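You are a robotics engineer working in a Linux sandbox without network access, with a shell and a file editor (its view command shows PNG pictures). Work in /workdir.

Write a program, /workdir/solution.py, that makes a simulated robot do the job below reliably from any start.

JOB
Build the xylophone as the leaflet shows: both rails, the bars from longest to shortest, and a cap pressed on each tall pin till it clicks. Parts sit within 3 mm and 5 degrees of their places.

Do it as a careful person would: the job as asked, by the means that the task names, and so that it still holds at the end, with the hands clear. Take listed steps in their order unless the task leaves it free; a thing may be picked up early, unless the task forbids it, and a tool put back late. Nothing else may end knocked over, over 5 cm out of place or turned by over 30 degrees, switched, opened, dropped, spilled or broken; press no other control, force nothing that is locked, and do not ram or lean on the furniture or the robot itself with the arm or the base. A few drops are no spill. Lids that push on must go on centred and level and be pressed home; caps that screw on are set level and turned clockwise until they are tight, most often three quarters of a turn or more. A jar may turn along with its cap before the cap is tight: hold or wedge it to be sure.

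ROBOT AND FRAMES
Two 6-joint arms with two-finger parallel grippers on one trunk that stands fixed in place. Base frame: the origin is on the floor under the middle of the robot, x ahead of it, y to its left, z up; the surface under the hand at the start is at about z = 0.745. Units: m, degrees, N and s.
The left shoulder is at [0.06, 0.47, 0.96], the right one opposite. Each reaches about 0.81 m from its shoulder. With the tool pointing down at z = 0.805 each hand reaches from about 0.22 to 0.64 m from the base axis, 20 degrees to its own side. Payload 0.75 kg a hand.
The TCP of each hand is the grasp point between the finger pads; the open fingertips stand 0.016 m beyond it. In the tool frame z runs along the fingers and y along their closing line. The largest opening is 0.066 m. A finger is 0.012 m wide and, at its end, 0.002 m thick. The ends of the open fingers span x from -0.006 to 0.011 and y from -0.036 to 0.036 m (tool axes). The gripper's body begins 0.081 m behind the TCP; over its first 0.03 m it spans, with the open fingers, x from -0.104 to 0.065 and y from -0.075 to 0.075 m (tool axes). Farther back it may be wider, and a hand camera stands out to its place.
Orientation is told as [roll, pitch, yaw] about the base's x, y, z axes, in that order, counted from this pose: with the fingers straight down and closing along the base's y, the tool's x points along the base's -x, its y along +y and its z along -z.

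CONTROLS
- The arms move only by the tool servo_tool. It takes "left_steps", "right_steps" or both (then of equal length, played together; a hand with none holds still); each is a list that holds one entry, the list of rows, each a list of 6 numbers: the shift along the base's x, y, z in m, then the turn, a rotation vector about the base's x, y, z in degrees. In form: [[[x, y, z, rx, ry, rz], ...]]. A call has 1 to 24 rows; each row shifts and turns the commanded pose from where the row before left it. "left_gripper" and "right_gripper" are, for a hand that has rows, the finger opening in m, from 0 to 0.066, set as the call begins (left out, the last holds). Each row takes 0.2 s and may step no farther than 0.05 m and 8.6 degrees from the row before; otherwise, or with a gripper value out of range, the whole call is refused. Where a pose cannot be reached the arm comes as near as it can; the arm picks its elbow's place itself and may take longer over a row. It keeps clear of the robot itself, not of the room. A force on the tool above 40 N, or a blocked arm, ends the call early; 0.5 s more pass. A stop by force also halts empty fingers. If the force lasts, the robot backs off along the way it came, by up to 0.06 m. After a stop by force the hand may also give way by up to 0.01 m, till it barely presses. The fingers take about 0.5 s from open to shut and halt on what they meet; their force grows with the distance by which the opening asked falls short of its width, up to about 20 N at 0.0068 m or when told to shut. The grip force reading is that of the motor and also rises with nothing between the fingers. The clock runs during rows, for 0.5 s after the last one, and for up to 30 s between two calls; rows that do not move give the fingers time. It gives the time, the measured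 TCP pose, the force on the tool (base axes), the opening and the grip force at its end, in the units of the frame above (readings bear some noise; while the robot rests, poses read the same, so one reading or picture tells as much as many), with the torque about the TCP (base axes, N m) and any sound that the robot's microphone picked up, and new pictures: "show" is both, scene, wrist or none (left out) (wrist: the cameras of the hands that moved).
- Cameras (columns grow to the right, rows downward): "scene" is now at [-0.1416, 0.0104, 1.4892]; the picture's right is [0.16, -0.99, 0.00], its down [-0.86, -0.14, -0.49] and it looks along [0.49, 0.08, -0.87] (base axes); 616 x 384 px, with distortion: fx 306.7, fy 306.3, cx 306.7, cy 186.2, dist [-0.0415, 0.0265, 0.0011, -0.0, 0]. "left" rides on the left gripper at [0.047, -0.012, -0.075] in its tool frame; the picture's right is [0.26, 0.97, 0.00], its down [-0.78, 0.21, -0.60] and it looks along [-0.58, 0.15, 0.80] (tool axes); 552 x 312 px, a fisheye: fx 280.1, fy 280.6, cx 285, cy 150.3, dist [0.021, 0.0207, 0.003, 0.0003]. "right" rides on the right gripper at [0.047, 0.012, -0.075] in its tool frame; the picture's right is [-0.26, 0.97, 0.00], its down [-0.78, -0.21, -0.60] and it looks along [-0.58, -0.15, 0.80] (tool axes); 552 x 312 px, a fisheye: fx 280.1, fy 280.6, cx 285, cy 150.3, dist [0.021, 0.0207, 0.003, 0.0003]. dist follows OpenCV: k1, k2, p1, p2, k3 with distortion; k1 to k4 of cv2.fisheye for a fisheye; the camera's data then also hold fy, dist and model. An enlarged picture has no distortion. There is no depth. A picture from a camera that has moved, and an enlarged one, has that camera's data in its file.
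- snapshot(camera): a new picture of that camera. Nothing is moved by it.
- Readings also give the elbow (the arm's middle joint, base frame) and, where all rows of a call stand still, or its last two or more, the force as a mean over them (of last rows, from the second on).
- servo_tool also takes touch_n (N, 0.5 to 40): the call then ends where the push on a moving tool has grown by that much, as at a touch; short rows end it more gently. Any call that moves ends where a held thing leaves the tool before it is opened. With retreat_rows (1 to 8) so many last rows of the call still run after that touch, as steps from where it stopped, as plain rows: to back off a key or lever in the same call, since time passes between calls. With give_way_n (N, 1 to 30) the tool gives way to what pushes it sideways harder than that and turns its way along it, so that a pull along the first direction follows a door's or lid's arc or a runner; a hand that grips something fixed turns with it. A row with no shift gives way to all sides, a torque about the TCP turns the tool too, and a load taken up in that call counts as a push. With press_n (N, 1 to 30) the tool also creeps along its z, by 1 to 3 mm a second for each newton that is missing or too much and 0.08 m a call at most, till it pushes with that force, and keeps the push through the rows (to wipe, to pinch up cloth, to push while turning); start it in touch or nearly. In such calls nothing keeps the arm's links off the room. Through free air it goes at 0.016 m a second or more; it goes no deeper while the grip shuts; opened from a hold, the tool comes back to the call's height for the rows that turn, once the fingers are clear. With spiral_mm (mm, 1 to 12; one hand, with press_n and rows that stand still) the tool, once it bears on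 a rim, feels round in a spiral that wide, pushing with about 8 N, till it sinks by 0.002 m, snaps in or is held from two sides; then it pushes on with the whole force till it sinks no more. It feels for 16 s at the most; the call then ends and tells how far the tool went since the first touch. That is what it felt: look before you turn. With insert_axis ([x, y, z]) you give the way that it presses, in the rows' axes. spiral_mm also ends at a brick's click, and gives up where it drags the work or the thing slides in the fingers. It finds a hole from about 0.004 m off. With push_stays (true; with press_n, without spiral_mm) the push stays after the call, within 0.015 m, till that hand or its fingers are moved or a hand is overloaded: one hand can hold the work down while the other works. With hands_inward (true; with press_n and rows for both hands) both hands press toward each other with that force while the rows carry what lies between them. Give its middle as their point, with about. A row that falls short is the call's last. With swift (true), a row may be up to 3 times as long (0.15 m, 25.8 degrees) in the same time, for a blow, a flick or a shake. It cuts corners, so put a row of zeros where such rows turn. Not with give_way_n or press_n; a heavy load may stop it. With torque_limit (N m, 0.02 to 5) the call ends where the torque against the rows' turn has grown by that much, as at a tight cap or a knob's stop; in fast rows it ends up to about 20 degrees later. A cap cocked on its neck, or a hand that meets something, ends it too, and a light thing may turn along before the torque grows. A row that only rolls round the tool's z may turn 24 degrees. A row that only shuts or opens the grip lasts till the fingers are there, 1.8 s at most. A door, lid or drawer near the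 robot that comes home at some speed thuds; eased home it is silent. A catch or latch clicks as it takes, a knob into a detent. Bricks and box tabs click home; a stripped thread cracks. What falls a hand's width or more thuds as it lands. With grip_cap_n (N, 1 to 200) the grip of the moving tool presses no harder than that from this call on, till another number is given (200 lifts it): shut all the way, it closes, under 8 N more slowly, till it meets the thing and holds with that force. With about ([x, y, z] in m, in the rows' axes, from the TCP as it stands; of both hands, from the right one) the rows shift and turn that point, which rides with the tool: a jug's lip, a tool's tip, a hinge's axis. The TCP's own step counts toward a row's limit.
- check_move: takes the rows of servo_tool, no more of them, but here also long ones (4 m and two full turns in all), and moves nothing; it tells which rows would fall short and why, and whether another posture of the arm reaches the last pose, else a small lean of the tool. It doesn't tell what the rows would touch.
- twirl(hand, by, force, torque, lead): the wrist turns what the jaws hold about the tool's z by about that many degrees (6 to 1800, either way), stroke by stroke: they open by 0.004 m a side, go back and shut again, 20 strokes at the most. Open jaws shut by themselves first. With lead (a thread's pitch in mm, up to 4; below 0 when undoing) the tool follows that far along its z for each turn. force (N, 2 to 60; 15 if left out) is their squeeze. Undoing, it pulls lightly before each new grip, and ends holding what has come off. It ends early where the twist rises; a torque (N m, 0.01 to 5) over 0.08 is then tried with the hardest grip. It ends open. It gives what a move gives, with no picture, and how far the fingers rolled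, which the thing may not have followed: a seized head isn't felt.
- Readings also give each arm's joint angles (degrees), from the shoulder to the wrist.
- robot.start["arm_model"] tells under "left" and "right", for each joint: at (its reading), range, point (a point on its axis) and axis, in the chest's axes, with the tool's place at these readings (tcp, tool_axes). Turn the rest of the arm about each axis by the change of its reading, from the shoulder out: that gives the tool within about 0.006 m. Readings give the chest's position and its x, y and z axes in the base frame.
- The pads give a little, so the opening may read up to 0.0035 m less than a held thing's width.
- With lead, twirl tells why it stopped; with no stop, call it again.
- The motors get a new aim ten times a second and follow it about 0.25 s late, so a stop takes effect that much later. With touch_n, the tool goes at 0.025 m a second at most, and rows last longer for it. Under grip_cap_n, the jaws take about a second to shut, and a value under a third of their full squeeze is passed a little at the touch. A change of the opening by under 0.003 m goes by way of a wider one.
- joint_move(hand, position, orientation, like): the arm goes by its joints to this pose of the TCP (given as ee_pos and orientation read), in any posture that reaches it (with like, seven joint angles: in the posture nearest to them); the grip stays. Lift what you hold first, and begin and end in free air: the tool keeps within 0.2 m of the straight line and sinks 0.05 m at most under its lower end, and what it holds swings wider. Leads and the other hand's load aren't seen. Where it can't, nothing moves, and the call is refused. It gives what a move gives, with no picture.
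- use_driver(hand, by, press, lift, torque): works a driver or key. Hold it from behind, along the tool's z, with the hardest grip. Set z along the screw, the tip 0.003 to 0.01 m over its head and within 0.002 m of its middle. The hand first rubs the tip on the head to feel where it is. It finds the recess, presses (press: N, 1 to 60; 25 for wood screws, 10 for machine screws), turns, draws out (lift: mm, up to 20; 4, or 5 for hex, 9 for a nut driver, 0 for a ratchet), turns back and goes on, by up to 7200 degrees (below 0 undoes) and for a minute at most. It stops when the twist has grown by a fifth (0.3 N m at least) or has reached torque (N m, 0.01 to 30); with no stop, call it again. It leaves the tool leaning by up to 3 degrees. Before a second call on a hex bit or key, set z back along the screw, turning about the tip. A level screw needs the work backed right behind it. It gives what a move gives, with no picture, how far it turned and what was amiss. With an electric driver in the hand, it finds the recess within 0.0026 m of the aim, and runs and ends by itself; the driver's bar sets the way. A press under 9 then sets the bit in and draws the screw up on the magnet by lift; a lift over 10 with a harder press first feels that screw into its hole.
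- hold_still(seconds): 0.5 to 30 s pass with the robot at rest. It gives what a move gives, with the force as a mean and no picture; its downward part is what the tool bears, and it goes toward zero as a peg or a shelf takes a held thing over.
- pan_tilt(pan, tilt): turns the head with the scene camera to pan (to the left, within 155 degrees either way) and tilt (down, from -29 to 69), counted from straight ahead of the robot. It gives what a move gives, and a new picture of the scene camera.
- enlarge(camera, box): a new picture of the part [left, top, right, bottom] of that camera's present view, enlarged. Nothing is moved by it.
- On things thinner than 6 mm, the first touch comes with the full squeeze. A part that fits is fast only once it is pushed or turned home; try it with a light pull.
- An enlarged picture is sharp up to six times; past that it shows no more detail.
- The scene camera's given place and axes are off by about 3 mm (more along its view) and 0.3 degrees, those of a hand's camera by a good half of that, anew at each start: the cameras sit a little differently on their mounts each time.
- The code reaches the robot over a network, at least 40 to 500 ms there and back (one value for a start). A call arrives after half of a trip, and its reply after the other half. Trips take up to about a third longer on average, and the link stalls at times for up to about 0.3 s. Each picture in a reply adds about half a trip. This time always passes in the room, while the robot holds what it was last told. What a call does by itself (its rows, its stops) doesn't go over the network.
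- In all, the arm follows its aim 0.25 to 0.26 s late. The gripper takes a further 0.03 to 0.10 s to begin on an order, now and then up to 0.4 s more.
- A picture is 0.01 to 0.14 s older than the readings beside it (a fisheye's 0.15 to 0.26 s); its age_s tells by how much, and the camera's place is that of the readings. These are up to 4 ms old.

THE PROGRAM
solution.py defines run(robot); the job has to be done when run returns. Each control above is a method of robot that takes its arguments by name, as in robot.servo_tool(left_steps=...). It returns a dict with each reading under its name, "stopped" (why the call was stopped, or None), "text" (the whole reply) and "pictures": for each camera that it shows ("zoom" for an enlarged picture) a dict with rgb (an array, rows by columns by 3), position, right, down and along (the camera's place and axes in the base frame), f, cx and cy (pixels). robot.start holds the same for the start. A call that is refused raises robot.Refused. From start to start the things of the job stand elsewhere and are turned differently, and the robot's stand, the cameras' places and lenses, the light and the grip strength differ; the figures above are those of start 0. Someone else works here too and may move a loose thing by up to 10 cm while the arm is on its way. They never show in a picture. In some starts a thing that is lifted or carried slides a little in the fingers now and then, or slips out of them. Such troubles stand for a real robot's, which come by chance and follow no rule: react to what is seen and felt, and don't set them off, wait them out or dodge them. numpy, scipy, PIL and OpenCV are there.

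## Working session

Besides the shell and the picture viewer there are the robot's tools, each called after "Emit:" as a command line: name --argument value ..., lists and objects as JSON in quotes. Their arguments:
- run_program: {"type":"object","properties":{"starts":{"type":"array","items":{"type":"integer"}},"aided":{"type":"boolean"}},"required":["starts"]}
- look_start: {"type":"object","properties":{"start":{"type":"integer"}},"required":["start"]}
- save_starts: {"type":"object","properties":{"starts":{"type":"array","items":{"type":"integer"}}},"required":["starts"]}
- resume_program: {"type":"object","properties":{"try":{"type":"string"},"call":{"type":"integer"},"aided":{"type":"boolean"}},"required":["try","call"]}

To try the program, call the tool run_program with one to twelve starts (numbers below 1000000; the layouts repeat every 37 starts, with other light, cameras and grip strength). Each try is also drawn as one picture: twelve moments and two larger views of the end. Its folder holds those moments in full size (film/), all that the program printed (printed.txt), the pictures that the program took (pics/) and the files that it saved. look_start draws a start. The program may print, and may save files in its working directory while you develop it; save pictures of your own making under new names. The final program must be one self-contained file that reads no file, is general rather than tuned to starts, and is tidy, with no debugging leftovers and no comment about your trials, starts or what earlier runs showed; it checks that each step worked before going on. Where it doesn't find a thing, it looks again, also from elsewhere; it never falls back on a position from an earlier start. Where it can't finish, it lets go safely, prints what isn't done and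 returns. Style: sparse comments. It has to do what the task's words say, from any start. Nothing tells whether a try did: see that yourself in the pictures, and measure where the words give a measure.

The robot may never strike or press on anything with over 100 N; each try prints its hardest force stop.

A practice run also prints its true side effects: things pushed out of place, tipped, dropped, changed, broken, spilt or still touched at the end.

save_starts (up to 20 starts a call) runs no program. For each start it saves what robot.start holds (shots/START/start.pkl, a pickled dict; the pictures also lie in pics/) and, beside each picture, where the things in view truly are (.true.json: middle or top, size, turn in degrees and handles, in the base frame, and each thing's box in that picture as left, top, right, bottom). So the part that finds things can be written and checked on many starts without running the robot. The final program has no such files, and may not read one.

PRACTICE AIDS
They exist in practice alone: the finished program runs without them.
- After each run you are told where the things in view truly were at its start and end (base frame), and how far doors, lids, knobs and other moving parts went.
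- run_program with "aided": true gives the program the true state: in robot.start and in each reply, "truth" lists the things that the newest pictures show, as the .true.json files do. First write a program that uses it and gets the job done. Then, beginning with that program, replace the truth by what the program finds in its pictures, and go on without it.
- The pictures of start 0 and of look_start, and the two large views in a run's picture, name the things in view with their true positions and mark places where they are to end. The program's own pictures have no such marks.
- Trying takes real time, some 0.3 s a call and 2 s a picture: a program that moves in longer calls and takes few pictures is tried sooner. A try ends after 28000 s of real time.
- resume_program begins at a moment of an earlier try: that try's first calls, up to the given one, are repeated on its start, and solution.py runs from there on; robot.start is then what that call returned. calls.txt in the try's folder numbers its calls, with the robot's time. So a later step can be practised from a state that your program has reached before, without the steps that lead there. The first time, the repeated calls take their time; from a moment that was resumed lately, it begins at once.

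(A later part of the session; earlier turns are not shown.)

```bash
cd /workdir; cat src/g_plan.py exp/job0.py exp/dev.py
```

```text
# ---------------------------------------------------------------- choosing grips

HOVER = 0.035
NEVER = 1e3
# Tool poses in the part's axes before and after the fingers have squared it up, its width, and the room it needs.
GRIP = np.dtype([("open", float, (4, 4)), ("shut", float, (4, 4)), ("width", float), ("span", float), ("cost", float), ("fits", bool)])


class Move:
    """One carry: the arm, its grip on the part, and the part's poses before and after."""

    def __init__(self, arm, part, grip, gap, start, end, cost):
        self.arm, self.part, self.grip, self.gap = arm, part, grip, gap
        self.start, self.end, self.cost = start, end, cost
        self.seat = self.settled = None


def grip_at(point, azimuth, lean, back=0.0):
    R = lean_rotation(azimuth, lean)
    return pose(point - R @ (PAD + EZ * back), R)


def view_cost(lean):
    """Leaning by about 30 degrees puts the hand's camera right over the fingertips."""
    return np.abs(lean - 30 * DEG) / (12 * DEG) + 2 * (lean < 0)


def grips(part, skewed):
    """The ways to hold a part; skewed ones serve only to fetch it from an awkward place."""
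    out = []
    if part.kind == "cap":
        for lean in np.r_[-42:45:3, 51:310:3] * DEG:
            G, fits = grip_at(EZ * CAP_H / 2, 0, lean, 2.2 * MM), lean < 45 * DEG
            out.append((G, G, 2 * CAP_R, 2 * CAP_R, view_cost(lean) * fits, fits))
    elif part.kind == "rail" and part.tilt() > 50 * DEG:
        z = max(part.points[:, 2].max() - 0.009, 0.0275)
        for u, lean in product(PIN_U[3:5], np.r_[50:70:4, -66:-46:4] * DEG):
            G = grip_at(np.array([u, 0, z]), np.pi / 2, lean)
            out.append((G, G, 4.5 * MM, 4.5 * MM, 0, False))
    else:
        rail, width = part.kind == "rail", part.size[1]
        spots = np.arange(-0.156, 0.16, 0.013) if rail else np.linspace(-1, 1, 11) * (part.size[0] / 2 - 0.012 - 0.008 * skewed)
        leans = [-35, 10, 28, 34, 39] if skewed else [-35, -20, 0, 10, 18, 25, 30, 34, 38, 41]
        skews = product((0, -12, 12, -24, 24, -34, 34), (0, -8, 8)) if skewed else [(0, 0)]
        for (twist, roll), u, lean, extra in product(skews, spots, np.array(leans) * DEG, (0, 2.5 * MM, 4.5 * MM)):
            tip = np.array([u, 0, 2.5 * MM + extra])
            G = grip_at(tip + EZ * 4.8 * MM * (np.cos(lean) + abs(np.sin(lean))), 0, lean)
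            fits = not skewed and (not rail or abs(u) > 0.085)
            lever = abs(u) / 0.03 if not rail else max(abs(u) - 0.1, 0) / 0.02
            span = (width + 0.022 * abs(np.sin(twist * DEG))) / np.cos(twist * DEG)
            cost = view_cost(lean) + lever + extra / 0.002 + abs(twist) / 4 + abs(roll) / 3
            out.append((turned(turned(G, EZ * twist * DEG, tip), EX * roll * DEG, tip), G, width, span, cost, fits))
    return np.array(out, GRIP)


def approach(T):
    """The way up from a grip at T that keeps between the fingers."""
    return unit(EZ - T[2, 1] * T[:3, 1])


class Planner:
    """Finds the next carry for a part: to its seat if one grip serves there and here, else to a better spot."""

    def __init__(self, table, arms, part, skewed=False, later=()):
        self.table, self.arms, self.part = table, arms, part
        self.others = Ground(table.floor, [other for other in table.parts() if other is not part] + list(later))
        self.grips = grips(part, skewed)
        self.turns = np.array([flat([0, 0, 0], a) for a in np.arange(0, 360, 10 if part.kind == "cap" else 180) * DEG])
        self.here = self.picks(part.T, self.grips, Ground(self.others.z, [part]))

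    def rate(self, arm, T, grips, state, ground):
        """For each grip, with the part at T: the cost, the part's pose among its equal ones, and the opening."""
        equal = T @ self.turns
        poses = equal[:, None] @ grips[state]
        cost = np.zeros(poses.shape[:2])
        for lift in (0, HOVER):
            q = arm.joints(shifted(poses, EZ * lift))
            slack = np.minimum(q - LOW, HIGH - q) - SPARE
            cost += (ramp(slack, 7 * DEG, 0) ** 2).sum(-1) * 1.5 + NEVER * (slack.min(-1) < 0)
        if self.part.kind == "cap":
            cost += NEVER * (np.abs(poses[..., 2, 1]) > 0.1) + (poses[..., 2, 0] < 0) * 0.5
        good = (cost < NEVER) & (poses[..., 2, 2] < -0.6)
        gaps = np.broadcast_to(grips["span" if state == "open" else "width"], cost.shape) + 0.005
        fingers = finger_points(0)
        apart = np.sign(fingers[:, 1:2].reshape(2, -1).mean(1)).repeat(len(fingers) // 2)[:, None] * EY / 2
        body = ground.room(spread(poses[good], BODY), 0.006)
        tight, wide = (self.others.room(spread(poses[good], fingers + apart * (gaps[good] + extra)[:, None, None]), 0.002)
                       for extra in (0, 0.007))
        cost[good] += NEVER * ((body < 0.003) | (tight < 0.5 * MM)) + 3 * ramp(body, 0.012, 0.003) + 2 * (wide < 0.5 * MM)
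        cost[~good] = NEVER
        gaps[good] += 0.007 * (wide >= 0.5 * MM)
        best, each = cost.argmin(0), np.arange(len(grips))
        return cost[best, each], equal[best], gaps[best, each]

    def picks(self, T, grips, ground):
        """For each arm the cheapest grips on the part at T, with their costs, poses and openings."""
        out = {}
        for arm in self.arms:
            cost, starts, gaps = self.rate(arm, T, grips, "open", ground)
            cost = cost + grips["cost"]
            keep = [k for k in np.argsort(cost)[:150] if cost[k] < NEVER]
            if keep:
                out[arm] = grips[keep], cost[keep], starts[keep], gaps[keep]
        return out

    def carry(self, T, picks, fit):
        """The cheapest move that leaves the part at T."""
        moves = []
        for arm, (grips, cost, starts, gaps) in picks.items():
            there, ends, _ = self.rate(arm, T, grips, "shut", self.others)
            total = cost + there + NEVER * (fit & ~grips["fits"])
            k = total.argmin()
            moves.append(Move(arm, self.part, grips[k], gaps[k], starts[k], ends[k], total[k]))
        return min((move for move in moves if move.cost < NEVER), key=lambda move: move.cost, default=None)

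    def to_seat(self, seats, picks):
        moves = []
        for seat in seats:
            move = self.carry(self.table.base.T @ seat, picks, True)
            if move:
                move.seat = inv(self.table.base.T) @ move.end
                moves.append(move)
        return min(moves, key=lambda move: move.cost, default=None)

    def spots(self, R):
        """Free level places for the part turned like R, those in front of the base first."""
        table = self.table
        x, y = np.meshgrid(np.arange(-0.15, 0.151, 0.02), np.arange(-0.36, 0.361, 0.03))
        at = apply(table.mat, np.c_[x.ravel(), y.ravel(), 0 * x.ravel()])
        at = at[np.argsort(np.linalg.norm((at - apply(table.base.T, -0.15 * EX)) * [1, 0.7, 0], axis=1))]
        body = self.part.body @ R.T
        under = at[:, None] + body - body.mean(0)
        high = self.others.height(under, 0.024 if self.part.kind == "cap" else 0.012).max(1)
        low = self.others.height(at[:, None] + 0.7 * (body - body.mean(0)), 0).min(1)
        level = (high - low < MM) & (np.abs(low - MAT) < (MM if self.part.kind != "rail" else 0.02)) & (low > TABLE + MM)
        return [pose(np.r_[p[:2] - body.mean(0)[:2], z - body[:, 2].min() + MM], R) for p, z in zip(at[level], high[level])]

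    def stances(self):
        """Turns in which to let the part go and those that it then falls into, the most wanted first."""
        part = self.part
        if part.kind == "cap":
            wanted = [(0, 0)] if part.tilt() < 45 * DEG else [(20, 0)] if part.tilt() < 135 * DEG else [(110, 90)]
            return [(rot(EZ * yaw) @ rot(EY * a * DEG), rot(EZ * yaw) @ rot(EY * b * DEG))
                    for a, b in wanted for yaw in np.arange(0, 360, 30 if a else 360) * DEG]
        tilts = (-22, 22) if part.kind == "rail" and part.tilt() > 50 * DEG else (0,)
        return [(rot(EZ * yaw) @ rot(EX * a * DEG), rot(EZ * yaw)) for a in tilts for yaw in np.arange(0, 180, 15) * DEG]

    def to_spot(self, seats):
        """A move to a free spot: best one from which the part can be fitted, else one that turns it or brings it in."""
        part, found, middle = self.part, [], apply(self.table.base.T, -0.15 * EX)
        upright = Part(part.kind, part.name, part.shapes, part.size, pose())
        square = grips(upright, False)
        places = [(rank, T, R) for loose, R in self.stances() for rank, T in list(enumerate(self.spots(loose)))[:90:3]]
        for rank, T, R in sorted(places, key=lambda place: place[0]):
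            if not self.here or len(found) > 40 or (rank > 8 and any(move.cost < 50 for move in found)):
                break
            move = self.carry(T, self.here, False)
            if not move:
                continue
            centre = apply(T, EZ * part.size[2] / 2)
            move.settled = pose([*centre[:2] - R[:2, 2] * part.size[2] / 2, self.others.height(centre, 0) - (part.body @ R.T)[:, 2].min()], R)
            after = R[2, 2] > 0.9 and self.to_seat(seats, self.picks(move.settled, square, self.others))
            far, was = (np.linalg.norm((p - middle)[:2]) for p in (centre, part.middle()))
            move.cost += (after.cost if after else 100) + 20 * far
            if after or far < was - 0.05 or R[2, 2] > part.T[2, 2] + 0.05:
                found.append(move)
        return min(found, key=lambda move: move.cost, default=None)


def plan(table, arms, part, seats, park=False):
    """The next move for a part, to one of the seats unless it is only to be parked."""
    planner = Planner(table, arms, part)
    direct = None if park else planner.to_seat(seats, planner.here)
    if direct and direct.cost < 9:
        return direct
    staged = planner.to_spot(seats)
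    if direct and not (staged and staged.cost + 3 < direct.cost):
        return direct
    if not staged and part.kind == "cap" and part.tilt() > 0.1:
        part.T = pose(part.middle() - EZ * CAP_H / 2)
        return Planner(table, arms, part).to_spot(seats)
    return staged or (None if part.kind == "cap" else Planner(table, arms, part, skewed=True).to_spot(seats))


import pickle, time
LOG=[]; T0=time.time()
def say(*a):
    LOG.append(' '.join(np.array2string(x,precision=2,suppress_small=True,max_line_width=250) if isinstance(x,np.ndarray) else ('%.2f'%x if isinstance(x,float) else str(x)) for x in a))
U=np.r_[[1000]*3,[1/DEG]*3]
PICS=[]
def draw(view,items,tag):
    im=view.rgb.copy()
    for C,shapes,cover,col in items:
        for kind,X,n,w in outline(view,C,shapes,cover,step=4):
            u=np.round(view.pixels(apply(C,X))).astype(int); im[u[:,1],u[:,0]]=col
    cv2.putText(im,tag,(3,12),0,0.45,(255,255,0),1); PICS.append(tag); cv2.imwrite('d%03d.jpg'%len(PICS),im[...,::-1],[1,92]); say('  pic',len(PICS),tag)

class Job:
    def __init__(s,robot):
        s.robot=robot; s.arms=[Arm(robot,'left'),Arm(robot,'right')]
        s.base=Part('base','base',base_shapes(),(0.147,0.36,BASE_H))
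        s.rails=[Part('rail',n,rail_shapes(n),(RAIL_L,RAIL_W,PAD_TOP),rail_place(n)) for n in('maple','walnut')]
        s.bars=[Part('bar','bar%d'%i,bar_shapes(i),(BAR_L[i],BAR_W,BAR_H),bar_place(i)) for i in range(8)]
        s.caps=[]; s.floor=bare_floor()
        raise_to(s.floor,block(0.48,-0.05,MAT,MAT,0.37,0.8))
    def parts(s): return [p for p in [s.base]+s.rails+s.bars+s.caps if p.T is not None]
    def ground(s,*skip): return Ground(s.floor,[p for p in s.parts() if p not in skip and all(a.part is not p for a in s.arms)])
    def travel(s,arm,T,gap=None):
        way=route(arm,T,s.ground()); assert way,'no route'
        ok=arm.drive(way,gap=gap); say('travel',arm.name,len(way),ok,offset(arm.tool(),T)*U); return ok
    def park(s,arm): s.travel(arm,pose([0.22,0.52*arm.side,1.10],DOWN))
    def survey(s):
        r=s.robot.pan_tilt(pan=0,tilt=50); names=['longest','second','third','fourth','fifth','sixth','seventh','shortest']
        tr=r['truth']; tr=tr['things'] if isinstance(tr,dict) else tr
        for t in tr:
            n=t['name']; T=flat([*t['centre'][:2],t['foot_top_z'][0]],t['yaw']*DEG)
            if 'base' in n: s.base.T=T@flat([0,0,0],np.pi/2)
            elif 'rail' in n: s.rails['walnut' in n].T=T
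            elif 'bar' in n: s.bars[names.index(n.split()[0])].T=T
            elif 'cap' in n and t['tilt']<5: c=new_cap(); c.T=T; s.caps.append(c)
        [raise_to(s.floor,block(0.66+0.15+h*0.4,0,TABLE+h,TABLE+h+.01,0.3,0.42)) for h in np.arange(0,.3,.01)]
    def scene_shapes(s,frame,skip=()):
        out=[]
        for p in s.parts():
            if p in skip or any(a.part is p for a in s.arms): continue
            out+=moved(inv(frame)@p.T,s.shapes_of(p))
        return out
    def shapes_of(s,p):
        if p is s.base: return base_shapes([r.name for r in s.rails if r.on is None])
        return p.shapes
    def orient(s,arm,view,coarse=False):
        F=pose(view.on_plane([view.w/2,view.h*.4],MAT)); shapes=s.scene_shapes(F); C=inv(view.T)@F
        if coarse: C=aim(view,C,shapes,12*DEG,np.array([0,-2.5,2.5])*DEG)
        fit=fit_pose(view,C,shapes,[0.01]*3+[0.06]*3,(14,10,7,5,3,2) if coarse else (10,6,3,2))
        e=offset(view.T@fit.C,F)*U; ok=fit.good(0.5,60) and arm.learn(view,fit,F,[1.2*MM,1.2*MM,.3*MM,.1*DEG,.1*DEG,.4*DEG])
        say('orient',fit.share,fit.count,e,ok,arm.error[:6]/DEG,arm.error[6:]*1000); return fit,shapes
    def calibrate(s,arm):
        b=s.base.T[:3,3]
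        for k,(x,y,z,az,ln) in enumerate([(.45,.08,.9,0,30),(.47,.14,.88,-100,25),(.43,.1,.88,70,20)]):
            s.travel(arm,pose([x,y*arm.side,z],lean_rotation(az*DEG*arm.side,ln*DEG)),gap=0.05)
            view=arm.picture()
            if k==0:
                e0=arm.eye; f=arm.find_fingers(view); say('fingers',f.share,f.count,(arm.eye[:3,3]-e0[:3,3])*1000); view.T=arm.tool()@arm.eye
            fit,shapes=s.orient(arm,view,k<2); draw(view,[(fit.C,shapes,(),(255,0,255)),(inv(arm.eye),finger_shapes(arm.gap),(),(0,255,255))],'cal')
    def sight(s,arm,part,lens='middle'):
        view=arm.picture(lens); s.orient(arm,view)
        sg=[5*MM]*3+[3*DEG,3*DEG,5*DEG] if part.kind!='cap' else [5*MM,5*MM,3*MM]+[1*DEG]*3
        fit=fit_pose(view,inv(view.T)@part.T,part.shapes,sg,(12,7,4,2,2)); T=view.T@fit.C
        say('sight',part.name,fit.share,fit.count,fit.rms,offset(part.T,T)*U); draw(view,[(fit.C,part.shapes,(),(255,0,255))],'sight '+part.name)
        return T
    def see_held(s,arm,view):
        p=arm.part; sg=[3*MM]*3+[4*DEG]*3 if p.kind!='cap' else [2*MM]*3+[3*DEG]*3
        G=pose(apply(inv(arm.held),PAD)); fit=fit_pose(view,inv(arm.eye)@arm.held@G,moved(inv(G),p.shapes),sg,(10,6,3,2,2)); H=arm.eye@fit.C@inv(G)
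        say('held',fit.share,fit.count,fit.rms,offset(arm.held@G,H@G)*U,'gap',arm.gap*1000); arm.held=H; return (inv(arm.eye)@H,p.shapes,(),(0,255,255))
    def assembly(s):
        out=base_shapes([r.name for r in s.rails if r.on is None]); tops=[]
        for p in s.rails+s.bars+s.caps:
            if p.on is not None: out+=moved(p.on,p.shapes)
            if p is s.bars[-1]:
                w=s.rails[1]
                if w.on is not None: out+=moved(w.on,[('brass',peg(u,0,PAD_TOP+BAR_H,PIN_TOP['walnut']-.7*MM,2.2*MM,1.2*MM)) for u in PIN_U])
        return out
    def see_base(s,arm,view):
        cover=[apply(inv(arm.eye)@arm.held,V) for _,V in arm.part.shapes] if arm.part else []
        F=pose(apply(inv(s.base.T),arm.tool()[:3,3])*[1,1,0]+EZ*.03); shapes=s.assembly()
        fit=fit_pose(view,inv(view.T)@s.base.T@F,moved(inv(F),shapes),[4*MM]*3+[1*DEG]*3,(8,5,3,2),cover); T=view.T@fit.C@inv(F)
        say('base',fit.share,fit.count,fit.rms,offset(s.base.T@F,T@F)*U,'sd',np.sqrt(np.diag(np.linalg.inv(fit.info+np.eye(6))))*U)
        return T,(inv(view.T)@T,shapes,cover,(255,0,255))
    def pick(s,arm,part,G,width):
        s.travel(arm,shifted(part.T@G,EZ*0.04),gap=width+0.016)
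        T=s.sight(arm,part,'close' if part.kind=='cap' else 'middle')
        if part.kind=='cap': T=pose(T[:3,3],part.T[:3,:3])
        arm.line(shifted(T@G,EZ*0.018)); say('  settle',arm.settle(shifted(T@G,EZ*0.018),within=1*MM)*1000)
        part.T=T; T=s.sight(arm,part,'close' if part.kind=='cap' else 'middle')
        if part.kind=='cap': T=pose(T[:3,3],part.T[:3,:3])
        arm.line(shifted(T@G,EZ*0.004),step=0.006); arm.line(T@G); say('  settle',arm.settle(T@G,within=.8*MM,tries=2)*1000,offset(arm.tool(),T@G)*U)
        arm.grip(0.0); arm.grip(0.0); say('grip',arm.gap*1000,offset(arm.tool(),T@G)*U)
        arm.part=part; arm.held=inv(arm.tool())@T
        arm.line(shifted(arm.tool(),EZ*0.02),step=0.007)
        view=arm.picture('close' if part.kind=='cap' else 'middle'); draw(view,[s.see_held(arm,view)],'held')
    def insert(s,arm,seat,rise,holes,width):
        part=arm.part
        s.travel(arm,shifted(s.base.T@seat,EZ*(rise+0.012))@inv(arm.held))
        for k in range(5):
            view=arm.picture('close' if part.kind=='cap' else 'middle'); a=s.see_held(arm,view); B,b=s.see_base(arm,view); draw(view,[b,a],'align')
            marks=apply(arm.held,holes); P=B@seat
            if part.kind=='cap':
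                now=arm.tool()@arm.held; P=pose(P[:3,3],rot(np.cross(now[:3,2],P[:3,2]))@now[:3,:3])
            goal=lambda h:shifted(P,P[:3,2]*h)@inv(arm.held)
            e=arm.miss(goal(rise+0.003),marks); say('align',e*1000,offset(arm.tool()@arm.held,goal(rise+.003)@arm.held)*U)
            if e<0.8*MM: break
            for j in range(5):
                arm.line(goal(rise+0.003)); e=arm.miss(goal(rise+0.003),marks); say('   fine',e*1000,offset(arm.tool()@arm.held,goal(rise+.003)@arm.held)*U)
                if e<0.5*MM: break
        for h in np.arange(rise,-0.002,-0.003):
            arm.line(goal(h)); d=offset(goal(h)@arm.held,arm.tool()@arm.held); say('   down',h*1000,d*U,arm.force,arm.sounds)
            if d[2]>2.5*MM: break
        view=arm.picture('close' if part.kind=='cap' else 'middle'); a=s.see_held(arm,view); B,b=s.see_base(arm,view); draw(view,[b,a],'down'); say('  seat err',offset(B@seat,arm.tool()@arm.held)*U)
        if part.kind=='cap':
            q=arm.q; axes,pts,T=chain(q)
            for F in(4,8,12,16,20,25):
                load=np.cross(axes,T[:3,3]-pts)@(-EZ*F)/STIFF
                arm.drive([arm.joints(goal(-0.001))]*2,loaded=True,load=load); say('   press',F,offset(P,arm.tool()@arm.held)*U,arm.force,arm.sounds)
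                if arm.sounds: break
            view=arm.picture('close'); a=s.see_held(arm,view); B,b=s.see_base(arm,view); draw(view,[b,a],'pressed'); say('  seat err',offset(B@seat,arm.tool()@arm.held)*U)
            arm.drive([arm.q]*2); arm.sounds=''
        arm.grip(width+0.005); arm.part=None
        arm.line(shifted(arm.tool(),EZ*0.03),step=0.008)
        view=arm.picture(); part.on=seat; B,b=s.see_base(arm,view)
        fit=fit_pose(view,inv(view.T)@B@seat,part.shapes,[2*MM]*3+[2*DEG]*3,(6,3,2)); draw(view,[b,(fit.C,part.shapes,(),(0,255,255))],'check'); say('check',fit.share,fit.count,offset(B@seat,view.T@fit.C)*U)
        part.T=s.base.T@seat
def grasp(at,azimuth,lean):
    R=lean_rotation(azimuth,lean); return pose(np.array(at)-R@PAD,R)
def run(robot):
    try: main(robot)
    finally: open('log.txt','w').write('\n'.join(LOG))
def main(robot):
    s=Job(robot); L,R=s.arms
    s.park(L); s.park(R); s.survey(); s.calibrate(L)
    for rail,u in zip(s.rails,(0.105,0.06)):
        s.pick(L,rail,grasp([-u,0,0.0095],0,32*DEG),RAIL_W)
        seat=rail.seat@HALF_TURN
        s.insert(L,seat,DOWEL_TOP-BASE_H,np.array([[e*HOLE_U,0,0] for e in(-1,1)]),RAIL_W)
    for i in(0,1):
        bar=s.bars[i]; d=1 if i else -1
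        s.pick(L,bar,grasp([-0.03*d,0,0.009],0 if d>0 else np.pi,32*DEG),BAR_W)
        s.insert(L,bar.seat@(np.eye(4) if d>0 else HALF_TURN),0.02,np.array([[e*BAR_HOLE[i],0,0] for e in(-1,1)]),BAR_W)
    for i in(0,1):
        cap=min([c for c in s.caps if c.on is None],key=lambda c:-c.T[0,3]-c.T[1,3]); cap.T=pose(cap.T[:3,3])
        s.pick(L,cap,grasp([0,0,0.009],-100*DEG,28*DEG),2*CAP_R)
        s.insert(L,pose(apply(rail_place('walnut'),[PIN_U[7-i],0,PAD_TOP+BAR_H]),None),0.008,np.zeros((1,3)),2*CAP_R)
    s.park(L)
import sys,pickle,glob
sys.path.insert(0,'/workdir/exp')
import lib0
src=''.join(open(f).read() for f in sorted(glob.glob('/workdir/src/[a-y]_*.py')))
open('/tmp/all.py','w').write(src)
exec(compile(src,'/tmp/all.py','exec'))
np.set_printoptions(precision=2,suppress=True,linewidth=200)
def draw(view,C,shapes,im=None,col=(255,0,255),sc=1,cover=()):
    if im is None: im=cv2.resize(view.rgb,None,fx=sc,fy=sc,interpolation=cv2.INTER_CUBIC)
    for kind,X,n,w in outline(view,C,shapes,cover,step=3):
        for u in view.pixels(apply(C,X)):
            x,y=np.round((u+0.5)*sc-0.5).astype(int)
            if 0<=y<im.shape[0] and 0<=x<im.shape[1]: im[y,x]=col
    return im
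def grid(ims,cols,f='/tmp/m.png'):
    h=max(i.shape[0] for i in ims);w=max(i.shape[1] for i in ims)
    M=np.zeros((h*((len(ims)+cols-1)//cols),w*cols,3),np.uint8)
    for k,i in enumerate(ims): M[k//cols*h:k//cols*h+i.shape[0],k%cols*w:k%cols*w+i.shape[1]]=i
    cv2.imwrite(f,M[...,::-1])
```

```bash
cd /workdir; cat exp/pl.py exp/sv.py exp/e9.py mont.py; cat /tmp/a.txt | head -60; ls shots/0 shots/0/pics; cat shots/0/pics/*scene.true.json | head -c 3000
```

```text
exec(open('/workdir/exp/dev.py').read())
import json,time
names=['longest','second','third','fourth','fifth','sixth','seventh','shortest']
class Rb: pass
def truth(s):
    seen={}
    for c in ['scene','left','right']:
        for t in json.load(open(f'shots/{s%37}/pics/000_{c}.true.json'))['things']: seen[(t['name'],tuple(t['centre']))]=t
    return list(seen.values())
def desc(m):
    if m is None: return 'NONE'
    G=m.grip['shut']; sk=rotvec(m.grip['open'][:3,:3]@G[:3,:3].T)/DEG; lean=np.degrees(np.arctan2(G[0,2],-G[2,2])); u=apply(G,PAD)
    return '%s%s u%.0f z%.0f l%.0f c%.0f'%(m.arm.name[0].upper(),'' if m.seat is not None else '>%.2f,%.2f,%.0f'%(*m.end[:2,3],heading(m.end[:,0])/DEG),u[0]*1000,u[2]*1000,lean,m.cost)+(' skew%.0f,%.0f'%(sk[2],sk[0]) if abs(sk).max()>1 else '')
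for s in map(int,sys.argv[1:]):
    rb=Rb(); rb.start=pickle.load(open(f'shots/{s}/start.pkl','rb')); arms=[Arm(rb,'left'),Arm(rb,'right')]
    t=Table(); t0=time.time()
    try:
        L=pickle.load(open(f'runs/005_start{s}/log.pkl','rb')); v=stitch([r['pictures']['zoom'] for k,r in L if k=='zoom']); t.first_look(v); t.look(v)
    except FileNotFoundError:
        T=truth(s); P=lambda n:[flat([*x['centre'][:2],x['foot_top_z'][0]],x['yaw']*DEG) for x in T if n in x['name']]
        t.base.T=P('base')[0]@flat([0,0,0],np.pi/2); t.mat=t.base.T@pose([-.066,0,0]); t.mat_size=np.array([.336,.796])
        raise_to(t.floor,apply(t.mat,block(0,0,0,0,*t.mat_size)))
        for p,n in zip(t.rails+t.bars,['maple','walnut']+names): p.T=P(n)[0]; p.T=resting(p,p.T,Ground(t.floor,[]))
        t.caps=[new_cap(x) for x in P('cap')]
    o=[]
    for p in t.rails+t.bars+t.caps[:8]:
        d=[]
        for k in range(4):
            seats=[t.seats[p]] if p.kind!='cap' else [t.free_pins()[0],t.free_pins()[-1]]
            m=plan(t,arms,p,seats); d.append(desc(m))
            if m is None: break
            if m.seat is not None: break
            p.T=m.settled
        p.on=m.seat if m and m.seat is not None else seats[0]; t.move_base(t.base.T); o.append(' + '.join(d) if len(d)>1 or m is None or m.cost>2.5 or p.kind=='rail' else d[0][0])
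    print(s,'%.0fs'%(time.time()-t0),' | '.join(o),flush=True)
exec(open('/workdir/exp/dev.py').read())
import json,time
names=['longest','second','third','fourth','fifth','sixth','seventh','shortest']
def truth(s):
    seen={}
    for c in ['scene','left','right']:
        for t in json.load(open(f'shots/{s%37}/pics/000_{c}.true.json'))['things']: seen[(t['name'],tuple(t['centre']))]=t
    return list(seen.values())
ims=[]
for s in map(int,sys.argv[1:]):
    L=pickle.load(open(f'runs/005_start{s}/log.pkl','rb'))
    v=stitch([r['pictures']['zoom'] for t,r in L if t=='zoom']); t0=time.time()
    S=Search(v); f=S.base(*S.mat(),base_shapes()); v.T=shifted(v.T,v.T[:3,2]*(MAT-f.T[2,3])/v.T[2,2]); mat,size=S.mat(); floor=bare_floor(); raise_to(floor,apply(mat,block(0,0,0,0,*size)))
    base=Part('base','base',base_shapes(),(0.147,0.36,BASE_H)); f=S.base(mat,size,base.shapes); base.T=f.T; S.take(base.T,base.shapes)
    rails=[Part('rail',n,rail_shapes(n),(RAIL_L,RAIL_W,PAD_TOP),rail_place(n)) for n in('maple','walnut')]
    bars=[Part('bar',names[i],bar_shapes(i),(BAR_L[i],BAR_W,BAR_H),bar_place(i)) for i in range(8)]
    G=Ground(floor,[base]); t1=time.time(); S.rails(rails,G); t2=time.time(); S.bars(bars,G); t3=time.time(); al=np.zeros(CELLS,np.float32); raise_to(al,apply(mat,block(0,0,0,0,size[0]+.11,size[1]+.36))); caps=S.caps(G,al>0)
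    print(s,'mat',mat[:2,3].round(3)*1000,size*1000,'%.1f'%(heading(mat[:,0])/DEG),'base',f.share,'caps',len(caps),'t %.1f %.1f %.1f %.1f'%(t1-t0,t2-t1,t3-t2,time.time()-t3))
    im=v.rgb.copy(); T=truth(s); o=[]
    for p in [base]+rails+bars:
        if p.T is None: o.append(p.name+' MISSING'); continue
        t=[t for t in T if p.name in t['name']][0]; draw(v,inv(v.T)@p.T,p.shapes,im); fit=S.lay(p.T,p.shapes,[1e-4]*6,(2,))
        e=(p.middle()[:2]-t['centre'][:2])*1000
        o.append('%s %.0f,%.0f t%.0f/%d s%.2f'%(p.name[:3],*e,p.tilt()/DEG,t['tilt'],fit.share))
    print('   ',' | '.join(o))
    for c in caps: cv2.circle(im,tuple(np.int32(v.project(c))),22,(255,255,0),2)
    cv2.polylines(im,[np.int32(v.project(apply(mat,block(0,0,0,0,*size)[[0,2,6,4]])))],True,(0,255,255))
    ims.append(cv2.resize(im[50:,200:2200],None,fx=.45,fy=.45,interpolation=cv2.INTER_AREA))
grid(ims,2)
def run(robot):
    a=Arm(robot,'left'); b=Arm(robot,'right'); G=Ground(bare_floor(),[])
    b.drive(route(b,pose([0.22,-0.52,1.1],DOWN),G))
    a.drive(route(a,pose([0.5,0.4,1.0],lean_rotation(-60*DEG,25*DEG)),G))
    q0=a.q.copy(); A=lead_pose(a.q,a.lead); print((q0/DEG).round())
    def ok(q):
        rows=[];L=A
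        for t in np.linspace(0,1,13)[1:]:
            T=forward(q0+t*(q-q0)); rows.append([float(v) for v in np.r_[T[:3,3]-L[:3,3],rotvec(T[:3,:3]@L[:3,:3].T)/DEG]]); L=T
        return 'every row' in robot.check_move(left_steps=[rows])['text']
    for j,vals,fix in((1,np.arange(66,74,1),{2:36,4:50}),(2,np.arange(26,10,-2),{1:55,4:60}),(5,np.arange(168,182,2),{}),(4,np.arange(20,-1,-4),{1:20,2:100}),(4,np.arange(118,132,2),{1:30,2:50})):
        o=[]
        for v in vals:
            q=q0.copy(); q[j]=v*DEG
            for k,w in fix.items(): q[k]=w*DEG
            o.append('%d%s'%(v,'+' if ok(q) else '-'))
        print(j,*o)
    for v in (66,68,69,70,71,72):
        q=np.array([10,v,30,0,20,20])*DEG; global HIGH; HIGH=HIGH+10*DEG
        if v==66: a.drive([a.q+(q-a.q)*t for t in np.linspace(0,1,30)]) if forward(q)[2,3]>-.16 else print('low',forward(q)[:3,3])
        print(v,a.drive([q]*2) if forward(q)[2,3]>-.17 else 'low',(a.q/DEG).round(1),a.tool()[:3,3].round(3))
import sys
from PIL import Image, ImageDraw
out=sys.argv[1]; cols=int(sys.argv[2]); sc=float(sys.argv[3]); fs=sys.argv[4:]
ims=[Image.open(f).convert('RGB') for f in fs]
ims=[i.resize((int(i.width*sc),int(i.height*sc)),Image.LANCZOS) for i in ims]
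w=max(i.width for i in ims);h=max(i.height for i in ims)
M=Image.new('RGB',(w*cols,h*((len(ims)+cols-1)//cols)))
d=ImageDraw.Draw(M)
for k,i in enumerate(ims):
    M.paste(i,((k%cols)*w,(k//cols)*h)); d.text(((k%cols)*w+3,(k//cols)*h+3),'/'.join(fs[k].split('/')[-3:]).replace('/pics',''),fill=(255,255,0))
M.save(out)
0 36s R u-91 z9 l30 c0 | L u-91 z9 l30 c0 | L | L | L | L | R | R | R>0.38,-0.02,90 u-9 z9 l34 c5 skew0,8 + R u0 z9 l30 c0 | R | R | L | R | R | L | L | L | L
1 30s L>0.46,0.13,-90 u-21 z28 l0 c1 + L u-91 z9 l30 c0 | L u91 z9 l30 c0 | L | L | L | L | R>0.43,0.13,45 u-24 z9 l30 c1 + L u0 z9 l30 c0 | L u-58 z14 l41 c8 | R u-54 z9 l41 c5 | R | R | L | L | R | R>0.41,0.13,50 u-1 z9 l30 c1 + L u-1 z9 l30 c0 | NONE | L | L
2 4s R u-91 z9 l30 c0 | L u-91 z9 l30 c0 | L | L | L | L | R | R | R | R | L | L | L | L | NONE
3 7s R>0.58,0.08,75 u-91 z9 l30 c7 + R u-156 z9 l38 c4 | L u-91 z9 l30 c0 | L | L | L | L | R | R u58 z9 l-20 c8 | R u54 z9 l-20 c8 | R | L | L | L | L | R
4 4s R u-91 z9 l30 c0 | L u-91 z9 l30 c0 | L | L | L | L | R | R | R | R | L | L | L | L | NONE
5 3s R u-91 z9 l30 c0 | L u-91 z9 l30 c0 | L | L | L | L | R | R | R | R | L | L | L | L | R
6 34s R u-91 z9 l30 c0 | L u-91 z9 l30 c0 | L | L | L | L | R | R | R>0.37,0.01,90 u-27 z9 l39 c8 skew-12,-8 + R u0 z9 l30 c0 | R>0.37,0.01,15 u0 z11 l28 c6 skew-0,8 + R u0 z9 l30 c0 | L | R | R | L | R | L | R | R
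7 27s L u-91 z9 l30 c0 | L u-91 z9 l30 c0 | L | L | L | L | R | R | R | R>0.37,-0.01,90 u0 z9 l39 c7 skew-12,-8 + R u0 z9 l30 c0 | L | R | R | R | NONE | L | L | L
8 3s L u-91 z9 l30 c0 | L u-91 z9 l30 c0 | L | L | L | L | R u-61 z9 l18 c3 | R | R | R | L | L | L | L | R
shots/0:
pics
start.pkl

shots/0/pics:
000_left.json
000_left.png
000_left.true.json
000_right.json
000_right.png
000_right.true.json
000_scene.json
000_scene.png
000_scene.true.json
{"time_s": 0.0, "things": [{"name": "xylophone base", "centre": [0.535, -0.02, 0.772], "size": [0.36, 0.147, 0.032], "yaw": -90.0, "tilt": 0, "foot_top_z": [0.756, 0.788], "box": [291, 92, 410, 138]}, {"name": "walnut pin rail", "centre": [0.365, -0.02, 0.776], "size": [0.332, 0.018, 0.04], "yaw": -90.0, "tilt": 0, "foot_top_z": [0.756, 0.796], "box": [288, 147, 406, 173]}, {"name": "maple pin rail", "centre": [0.418, -0.02, 0.771], "size": [0.332, 0.018, 0.031], "yaw": -90.0, "tilt": 0, "foot_top_z": [0.756, 0.787], "box": [292, 135, 406, 158]}, {"name": "longest padauk bar", "centre": [0.62, 0.287, 0.762], "size": [0.176, 0.026, 0.012], "yaw": 65.0, "tilt": 0, "foot_top_z": [0.756, 0.768], "box": [240, 74, 284, 102]}, {"name": "second padauk bar", "centre": [0.481, 0.276, 0.762], "size": [0.169, 0.026, 0.012], "yaw": -90.0, "tilt": 0, "foot_top_z": [0.756, 0.768], "box": [228, 111, 282, 127]}, {"name": "third padauk bar", "centre": [0.538, 0.273, 0.762], "size": [0.161, 0.026, 0.012], "yaw": -90.0, "tilt": 0, "foot_top_z": [0.756, 0.768], "box": [235, 99, 286, 113]}, {"name": "fourth padauk bar", "centre": [0.424, 0.269, 0.762], "size": [0.154, 0.026, 0.012], "yaw": -90.0, "tilt": 0, "foot_top_z": [0.756, 0.768], "box": [227, 126, 279, 141]}, {"name": "fifth padauk bar", "centre": [0.573, -0.36, 0.762], "size": [0.146, 0.026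, 0.012], "yaw": 79.0, "tilt": 0, "foot_top_z": [0.756, 0.768], "box": [436, 111, 485, 132]}, {"name": "sixth padauk bar", "centre": [0.393, -0.408, 0.762], "size": [0.139, 0.026, 0.012], "yaw": -12.0, "tilt": 0, "foot_top_z": [0.756, 0.768], "box": [475, 150, 490, 194]}, {"name": "seventh padauk bar", "centre": [0.667, -0.332, 0.758], "size": [0.132, 0.026, 0.012], "yaw": 122.0, "tilt": 9, "foot_top_z": [0.745, 0.771], "box": [430, 92, 466, 108]}, {"name": "shortest padauk bar", "centre": [0.481, -0.294, 0.762], "size": [0.124, 0.026, 0.012], "yaw": -90.0, "tilt": 0, "foot_top_z": [0.756, 0.768], "box": [419, 134, 463, 149]}, {"name": "pin cap", "centre": [0.36, 0.184, 0.763], "size": [0.014, 0.014, 0.014], "yaw": -157.0, "tilt": 0, "foot_top_z": [0.756, 0.769], "box": [273, 151, 279, 157]}, {"name": "pin cap", "centre": [0.306, 0.03, 0.763], "size": [0.014, 0.014, 0.014], "yaw": 110.0, "tilt": 0, "foot_top_z": [0.756, 0.769], "box": [324, 174, 329, 179]}, {"name": "pin cap", "centre": [0.319, 0.14, 0.763], "size": [0.014, 0.014, 0.014], "yaw": 66.0, "tilt": 0, "foot_top_z": [0.756, 0.769], "box": [286, 164, 291, 170]}, {"name": "pin cap", "centre": [0.421, 0.389, 0.752], "size": [0.014, 0.014, 0.014], "yaw": -180.0, "tilt": 90, "foot_top_z": [0.742, 0.762], "box": [213, 129, 218, 134]}, {"name": "pin cap", "centre": [0.326, -0.05, 0.763], "size": [0.014, 0.014, 0.014], "yaw": -55.0, "tilt": 0, "foot_top_z": [0.756, 0.769], "box": [353, 171, 358, 178]}]}
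```

View /workdir/start0/pics/000_scene.png

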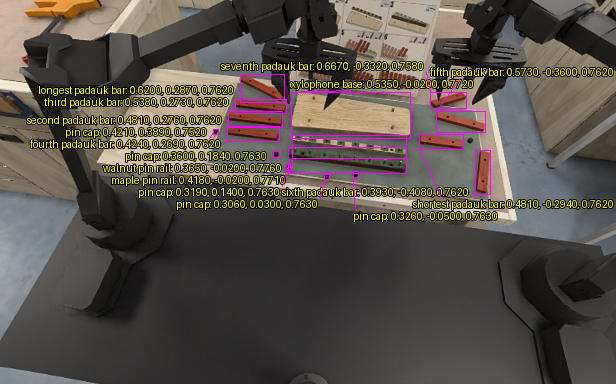

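```bash
cd /workdir; ls runs/014_start0 runs/015_start0; cut -c1-170 runs/015_start0/log.txt | head -120
```

```text
runs/014_start0:
calls.txt
d001.jpg
d002.jpg
d003.jpg
d004.jpg
d005.jpg
d006.jpg
d007.jpg
d008.jpg
d009.jpg
d010.jpg
d011.jpg
d012.jpg
d013.jpg
d014.jpg
d015.jpg
d016.jpg
d017.jpg
d018.jpg
d019.jpg
d020.jpg
d021.jpg
d022.jpg
d023.jpg
d024.jpg
d025.jpg
d026.jpg
film
film.png
log.txt
pics
printed.txt
solution.py

runs/015_start0:
calls.txt
film
film.png
out.pkl
pics
printed.txt
solution.pycut: runs/015_start0/log.txt: No such file or directory
```

```bash
cd /workdir; cut -c1-150 runs/014_start0/log.txt | head -130; python3 mont.py /tmp/m.png 4 0.7 runs/014_start0/d00[4-9].jpg runs/014_start0/d01[0-9].jpg
```

```text
travel left 27 True [-0.8 -0.4 -1.3 -0.  -0.   0.1]
travel right 21 True [ 2.19  2.2  -3.55  0.2  -1.2  -0.4 ]
travel left 26 True [-2.43 -0.    0.2   0.15 -0.2   0.09]
fingers 0.92 91 [ 2.45 -0.3  -0.79]
orient 0.89 558 [ 2.39 -0.76  2.2   1.54 -1.   -2.22] True [-0.57  0.09  0.02  1.41  0.01  1.19] [ 0.49 -0.12  0.24]
  pic 1 cal
travel left 33 True [ 2.   -1.72 -2.04  0.24  0.03  0.43]
orient 0.92 683 [ 1.1  -0.01  0.05  0.12 -0.53 -0.33] True [-0.47  0.05  0.03  1.44 -0.15  1.54] [-0.4  -0.35 -0.24]
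  pic 2 cal
travel left 25 True [-0.14 -0.3   0.36 -0.01 -0.06  0.09]
orient 0.91 724 [ 0.18 -1.1  -0.42 -0.19 -0.08  0.12] True [-0.45  0.03  0.03  1.42 -0.21  1.51] [-0.65 -0.58 -0.5 ]
  pic 3 cal
travel left 27 True [-0.25  0.57 -0.42  0.19  0.24  0.31]
orient 0.91 552 [ 0.33 -0.49  1.32  0.04 -0.18 -0.14] True [-0.42  0.06 -0.06  1.4  -0.19  1.59] [-0.9  -0.57 -0.23]
sight maple 0.90 280 0.51 [-0.19 -0.13 -0.18 -1.27 -0.09  0.1 ]
  pic 4 sight maple
  settle 0.71
orient 0.82 487 [ 0.14 -0.05  0.21 -0.08  0.12 -0.11] True [-0.45  0.06 -0.1   1.38 -0.15  1.57] [-0.67 -0.29 -0.28]
sight maple 0.80 272 0.63 [ 0.05  0.04 -0.34 -0.    0.26  0.1 ]
  pic 5 sight maple
  settle 0.72 [-0.25  0.66  0.32  0.02 -0.02  0.27]
grip 17.40 [-1.14  0.84 -0.36  0.01 -0.22  0.26]
held 0.73 173 0.54 [ 0.72  0.86  1.03  0.33  0.09 -0.22] gap 17.40
  pic 6 held
travel left 11 True [ 0.39  1.81  4.34 -0.41 -0.27  0.33]
held 0.43 104 0.64 [ 0.03 -0.42  0.07 -0.58  0.3  -0.03] gap 17.20
base 1.00 51 0.25 [ 0.78 -0.39  0.61 -0.22  0.12  0.01] sd [0.53 0.7  1.91 0.8  1.12 0.3 ]
  pic 7 align
align 6.70 [  2.97  -1.37 -11.43   0.31  -0.25  -0.46]
   fine 3.64 [-2.43  2.03  1.34 -0.03  0.03  0.27]
   fine 2.30 [-1.04  1.52  2.47  0.39 -0.25 -0.07]
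   fine 2.69 [ 1.92 -1.19  1.99  0.22 -0.06 -0.18]
   fine 2.81 [ 2.58 -0.71  1.29  0.3   0.04 -0.12]
   fine 1.38 [-0.36 -0.99 -1.26 -0.04  0.13 -0.04]
held 0.42 101 0.64 [ 0.01 -0.08 -0.08 -0.37  0.16 -0.  ] gap 17.20
base 1.00 38 0.16 [ 0.85 -1.19  0.79 -0.22  0.33  0.02] sd [1.41 0.65 7.12 4.19 3.44 0.42]
  pic 8 align
align 0.96 [ 0.46 -0.7  -0.71  0.12 -0.04 -0.04]
   fine 2.60 [-1.29 -1.7  -2.65 -0.47  0.13 -0.01]
   fine 2.95 [-0.42  1.94 -1.37  0.04 -0.05  0.42]
   fine 2.48 [ 0.54 -0.08  3.74  0.43  0.19 -0.58]
   fine 1.66 [ 1.33  0.81 -1.01  0.21 -0.14  0.03]
   fine 3.34 [-1.06 -1.79 -4.72 -0.55  0.12  0.22]
held 0.43 104 0.60 [-0.03  0.02 -0.04 -0.09  0.46 -0.37] gap 17.60
base 0.97 37 0.17 [ 1.17 -0.88  0.19 -0.07  0.05  0.1 ] sd [ 2.24  5.22 10.31  3.96  5.51  0.38]
  pic 9 align
align 3.58 [-1.22 -0.7  -4.8  -0.19 -0.17  0.67]
   fine 2.95 [ 0.69  1.84  4.01  0.71 -0.11  0.02]
   fine 2.31 [-0.09  1.37  3.22 -0.11 -0.25 -0.01]
   fine 3.84 [-0.89  2.98 -0.54  0.13 -0.05  0.34]
   fine 1.29 [-0.75 -0.47  0.52  0.04 -0.14 -0.22]
   fine 2.13 [ 0.7   1.23  3.02  0.3  -0.13 -0.05]
held 0.43 104 0.66 [-0.02 -0.02  0.06 -0.31  0.06  0.02] gap 17.60
base 1.00 32 0.13 [ 0.74 -0.2  -0.02 -0.02 -0.01  0.11] sd [107.32 474.52 874.66  56.18   9.96   5.24]
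  pic 10 align
align 3.77 [ 0.45  2.06  4.89  0.76 -0.25  0.21]
   fine 4.09 [ 0.64  2.22  3.93  0.19 -0.18  0.54]
   fine 1.26 [ 0.52  0.79  0.48  0.33 -0.06 -0.15]
   fine 6.07 [-1.46 -4.15 -7.25 -0.84  0.28 -0.15]
   fine 0.90 [ 0.33  0.31  1.23 -0.16  0.01  0.12]
   fine 3.53 [ 0.61 -2.42 -1.8  -0.09 -0.08 -0.44]
held 0.42 104 0.57 [-0.08  0.11  0.4   0.07  0.57  0.11] gap 17.40
base 1.00 31 0.11 [ 1.1   0.06  0.16 -0.01  0.03  0.16] sd [ 41.56 186.66 369.78  56.38  12.32   4.48]
  pic 11 align
align 3.46 [ 0.52 -2.3  -0.97 -0.2  -0.65 -0.51]
   fine 3.35 [-0.22  2.22  2.27 -0.11 -0.25  0.37]
   fine 4.42 [ 0.11 -3.19 -3.07 -0.15  0.45 -0.34]
   fine 2.18 [ 1.73  0.02  2.06  0.27  0.17 -0.24]
   fine 2.96 [ 1.03 -1.81 -3.65 -0.37  0.13  0.19]
   fine 1.30 [ 0.17  0.15  2.46  0.12 -0.04 -0.16]
   down 14.00 [ 0.48 -0.78  0.61  0.12  0.15 -0.27] [-18.7   9.7   2.6] 
   down 11.00 [ 1.   -0.71  3.78  0.13 -0.25 -0.28] [11.8 -4.7  6.3] 
held 0.45 112 0.63 [ 0.07 -0.09 -0.29 -0.38  0.27  0.26] gap 17.40
base 1.00 31 0.16 [ 0.89 -0.11  0.05 -0.01 -0.03  0.12] sd [104.18 465.39 879.92  56.22   9.95   5.05]
  pic 12 down
  seat err [ 0.83 -0.07 14.51 -0.38 -0.18  0.05]
base 0.26 99 0.58 [ 2.59 -0.1   2.1  -0.26  1.42 -0.32] sd [0.2  0.32 0.71 0.36 0.37 0.17]
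  pic 13 check
check 0.23 72 [-0.61  1.4   0.75 -0.42  2.12  0.33]
travel left 12 True [ 0.54 -2.45 -1.48  0.35  0.21 -0.18]
orient 0.91 452 [-0.19  0.11 -1.14  0.33  0.05 -0.11] True [-0.46  0.07 -0.02  1.41 -0.16  1.57] [-0.4  -0.52 -0.23]
sight walnut 0.92 371 0.51 [-0.09  0.27  0.91  0.52 -0.25  0.09]
  pic 14 sight walnut
  settle 0.39
orient 0.84 395 [ 0.09 -0.05  0.53 -0.39 -0.01  0.01] True [-0.47  0.03 -0.07  1.39 -0.11  1.55] [-0.4  -0.22 -0.68]
sight walnut 0.88 345 0.54 [ 0.06 -0.29 -0.22 -0.46  0.33 -0.14]
  pic 15 sight walnut
  settle 0.54 [ 0.25  0.44  0.07 -0.14  0.21 -0.06]
grip 17.30 [ 1.49 -0.16 -0.59  0.06  0.3   0.11]
held 0.77 200 0.55 [-0.37 -0.18 -0.15 -0.21  0.    0.03] gap 17.30
  pic 16 held
travel left 8 True [ 3.5  -2.1   0.22  0.27  0.25 -0.02]
held 0.77 203 0.60 [ 0.03 -0.1  -0.07 -0.81  0.03  0.13] gap 17.30
base 0.29 42 0.58 [-0.51  0.08 -0.97  0.02  0.07  0.03] sd [ 39.16 994.83 111.76   4.18  57.16   1.54]
  pic 17 align
align 5.55 [ 3.08  2.11 -7.92  0.96 -0.26  0.06]
   fine 1.10 [ 0.65  0.45  0.61  0.37 -0.36 -0.2 ]
   fine 1.17 [-0.92 -0.23 -0.69  0.02  0.32  0.21]
   fine 3.27 [-0.75 -2.45 -0.61 -0.33  0.32 -0.3 ]
   fine 1.96 [-0.3  -1.15  0.91 -0.07  0.13 -0.34]
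   fine 1.32 [ 0.52  0.32 -0.27 -0.13 -0.39  0.39]
held 0.77 202 0.55 [-0.02  0.05  0.08  0.22  0.05 -0.14] gap 17.30
base 0.35 41 0.09 [-0.11 -0.01  0.03  0.    0.    0.02] sd [261.92 998.71 966.59  55.39  57.28  14.69]
  pic 18 align
align 2.19 [ 0.64  0.77  0.73 -0.28 -0.46  0.52]
   fine 2.94 [-1.96  0.85 -1.98 -0.13  0.25  0.43]
   fine 0.56 [-0.15 -0.49  0.32 -0.22  0.05 -0.02]
   fine 2.27 [-0.89 -1.36 -2.47 -0.05  0.05 -0.12]
   fine 1.22 [ 0.14 -0.63  1.11 -0.22  0.06 -0.21]
   fine 2.43 [-0.68 -1.83 -2.84 -0.22 -0.05 -0.03]
held 0.77 203 0.59 [ 0.   -0.01 -0.13 -0.01 -0.    0.02] gap 17.30
base 0.32 48 0.26 [-0.08  0.01 -0.14 -0.08  0.01 -0.03] sd [ 41.37 995.05 107.31   2.44  57.17   1.31]
  pic 19 align
align 2.54 [-0.7  -1.87 -2.79 -0.22 -0.13 -0.11]
   fine 0.89 [ 0.4   0.06  0.38  0.21 -0.1  -0.33]
   fine 1.39 [-0.8   0.26 -1.74  0.03  0.18  0.07]
   fine 1.31 [-0.26 -0.48 -1.33  0.12 -0.01 -0.28]
   fine 0.90 [ 0.11  0.4   0.56 -0.05  0.18  0.22]
   fine 2.68 [ 1.18 -0.85  1.38  0.21 -0.2  -0.63]
held 0.76 199 0.55 [-0.02  0.02  0.04  0.07  0.08 -0.07] gap 17.30
base 0.34 43 0.09 [-0.58  0.03 -0.44  0.02  0.04 -0.03] sd [ 42.3  995.34 106.56  14.02  57.17   4.06]
  pic 20 align
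align 2.42 [ 0.79 -1.26  0.21  0.11 -0.18 -0.46]
   fine 1.57 [-1.13 -0.19 -1.53  0.02  0.3   0.09]
   fine 1.85 [ 0.35 -1.24 -0.39 -0.06 -0.09 -0.26]
   fine 2.00 [ 0.84  0.99  2.51 -0.13 -0.09  0.1 ]
   fine 1.77 [ 0.65  1.34  0.38  0.55 -0.27  0.1 ]
   fine 1.64 [ 0.58  0.92  2.27 -0.14  0.1   0.1 ]
held 0.77 200 0.57 [ 0.01  0.01  0.01  0.04  0.07 -0.02] gap 17.30
base 0.40 42 0.09 [-0.39 -0.02  0.1  -0.01  0.01 -0.03] sd [262.02 998.7  966.56  55.38  57.28  14.7 ]
```

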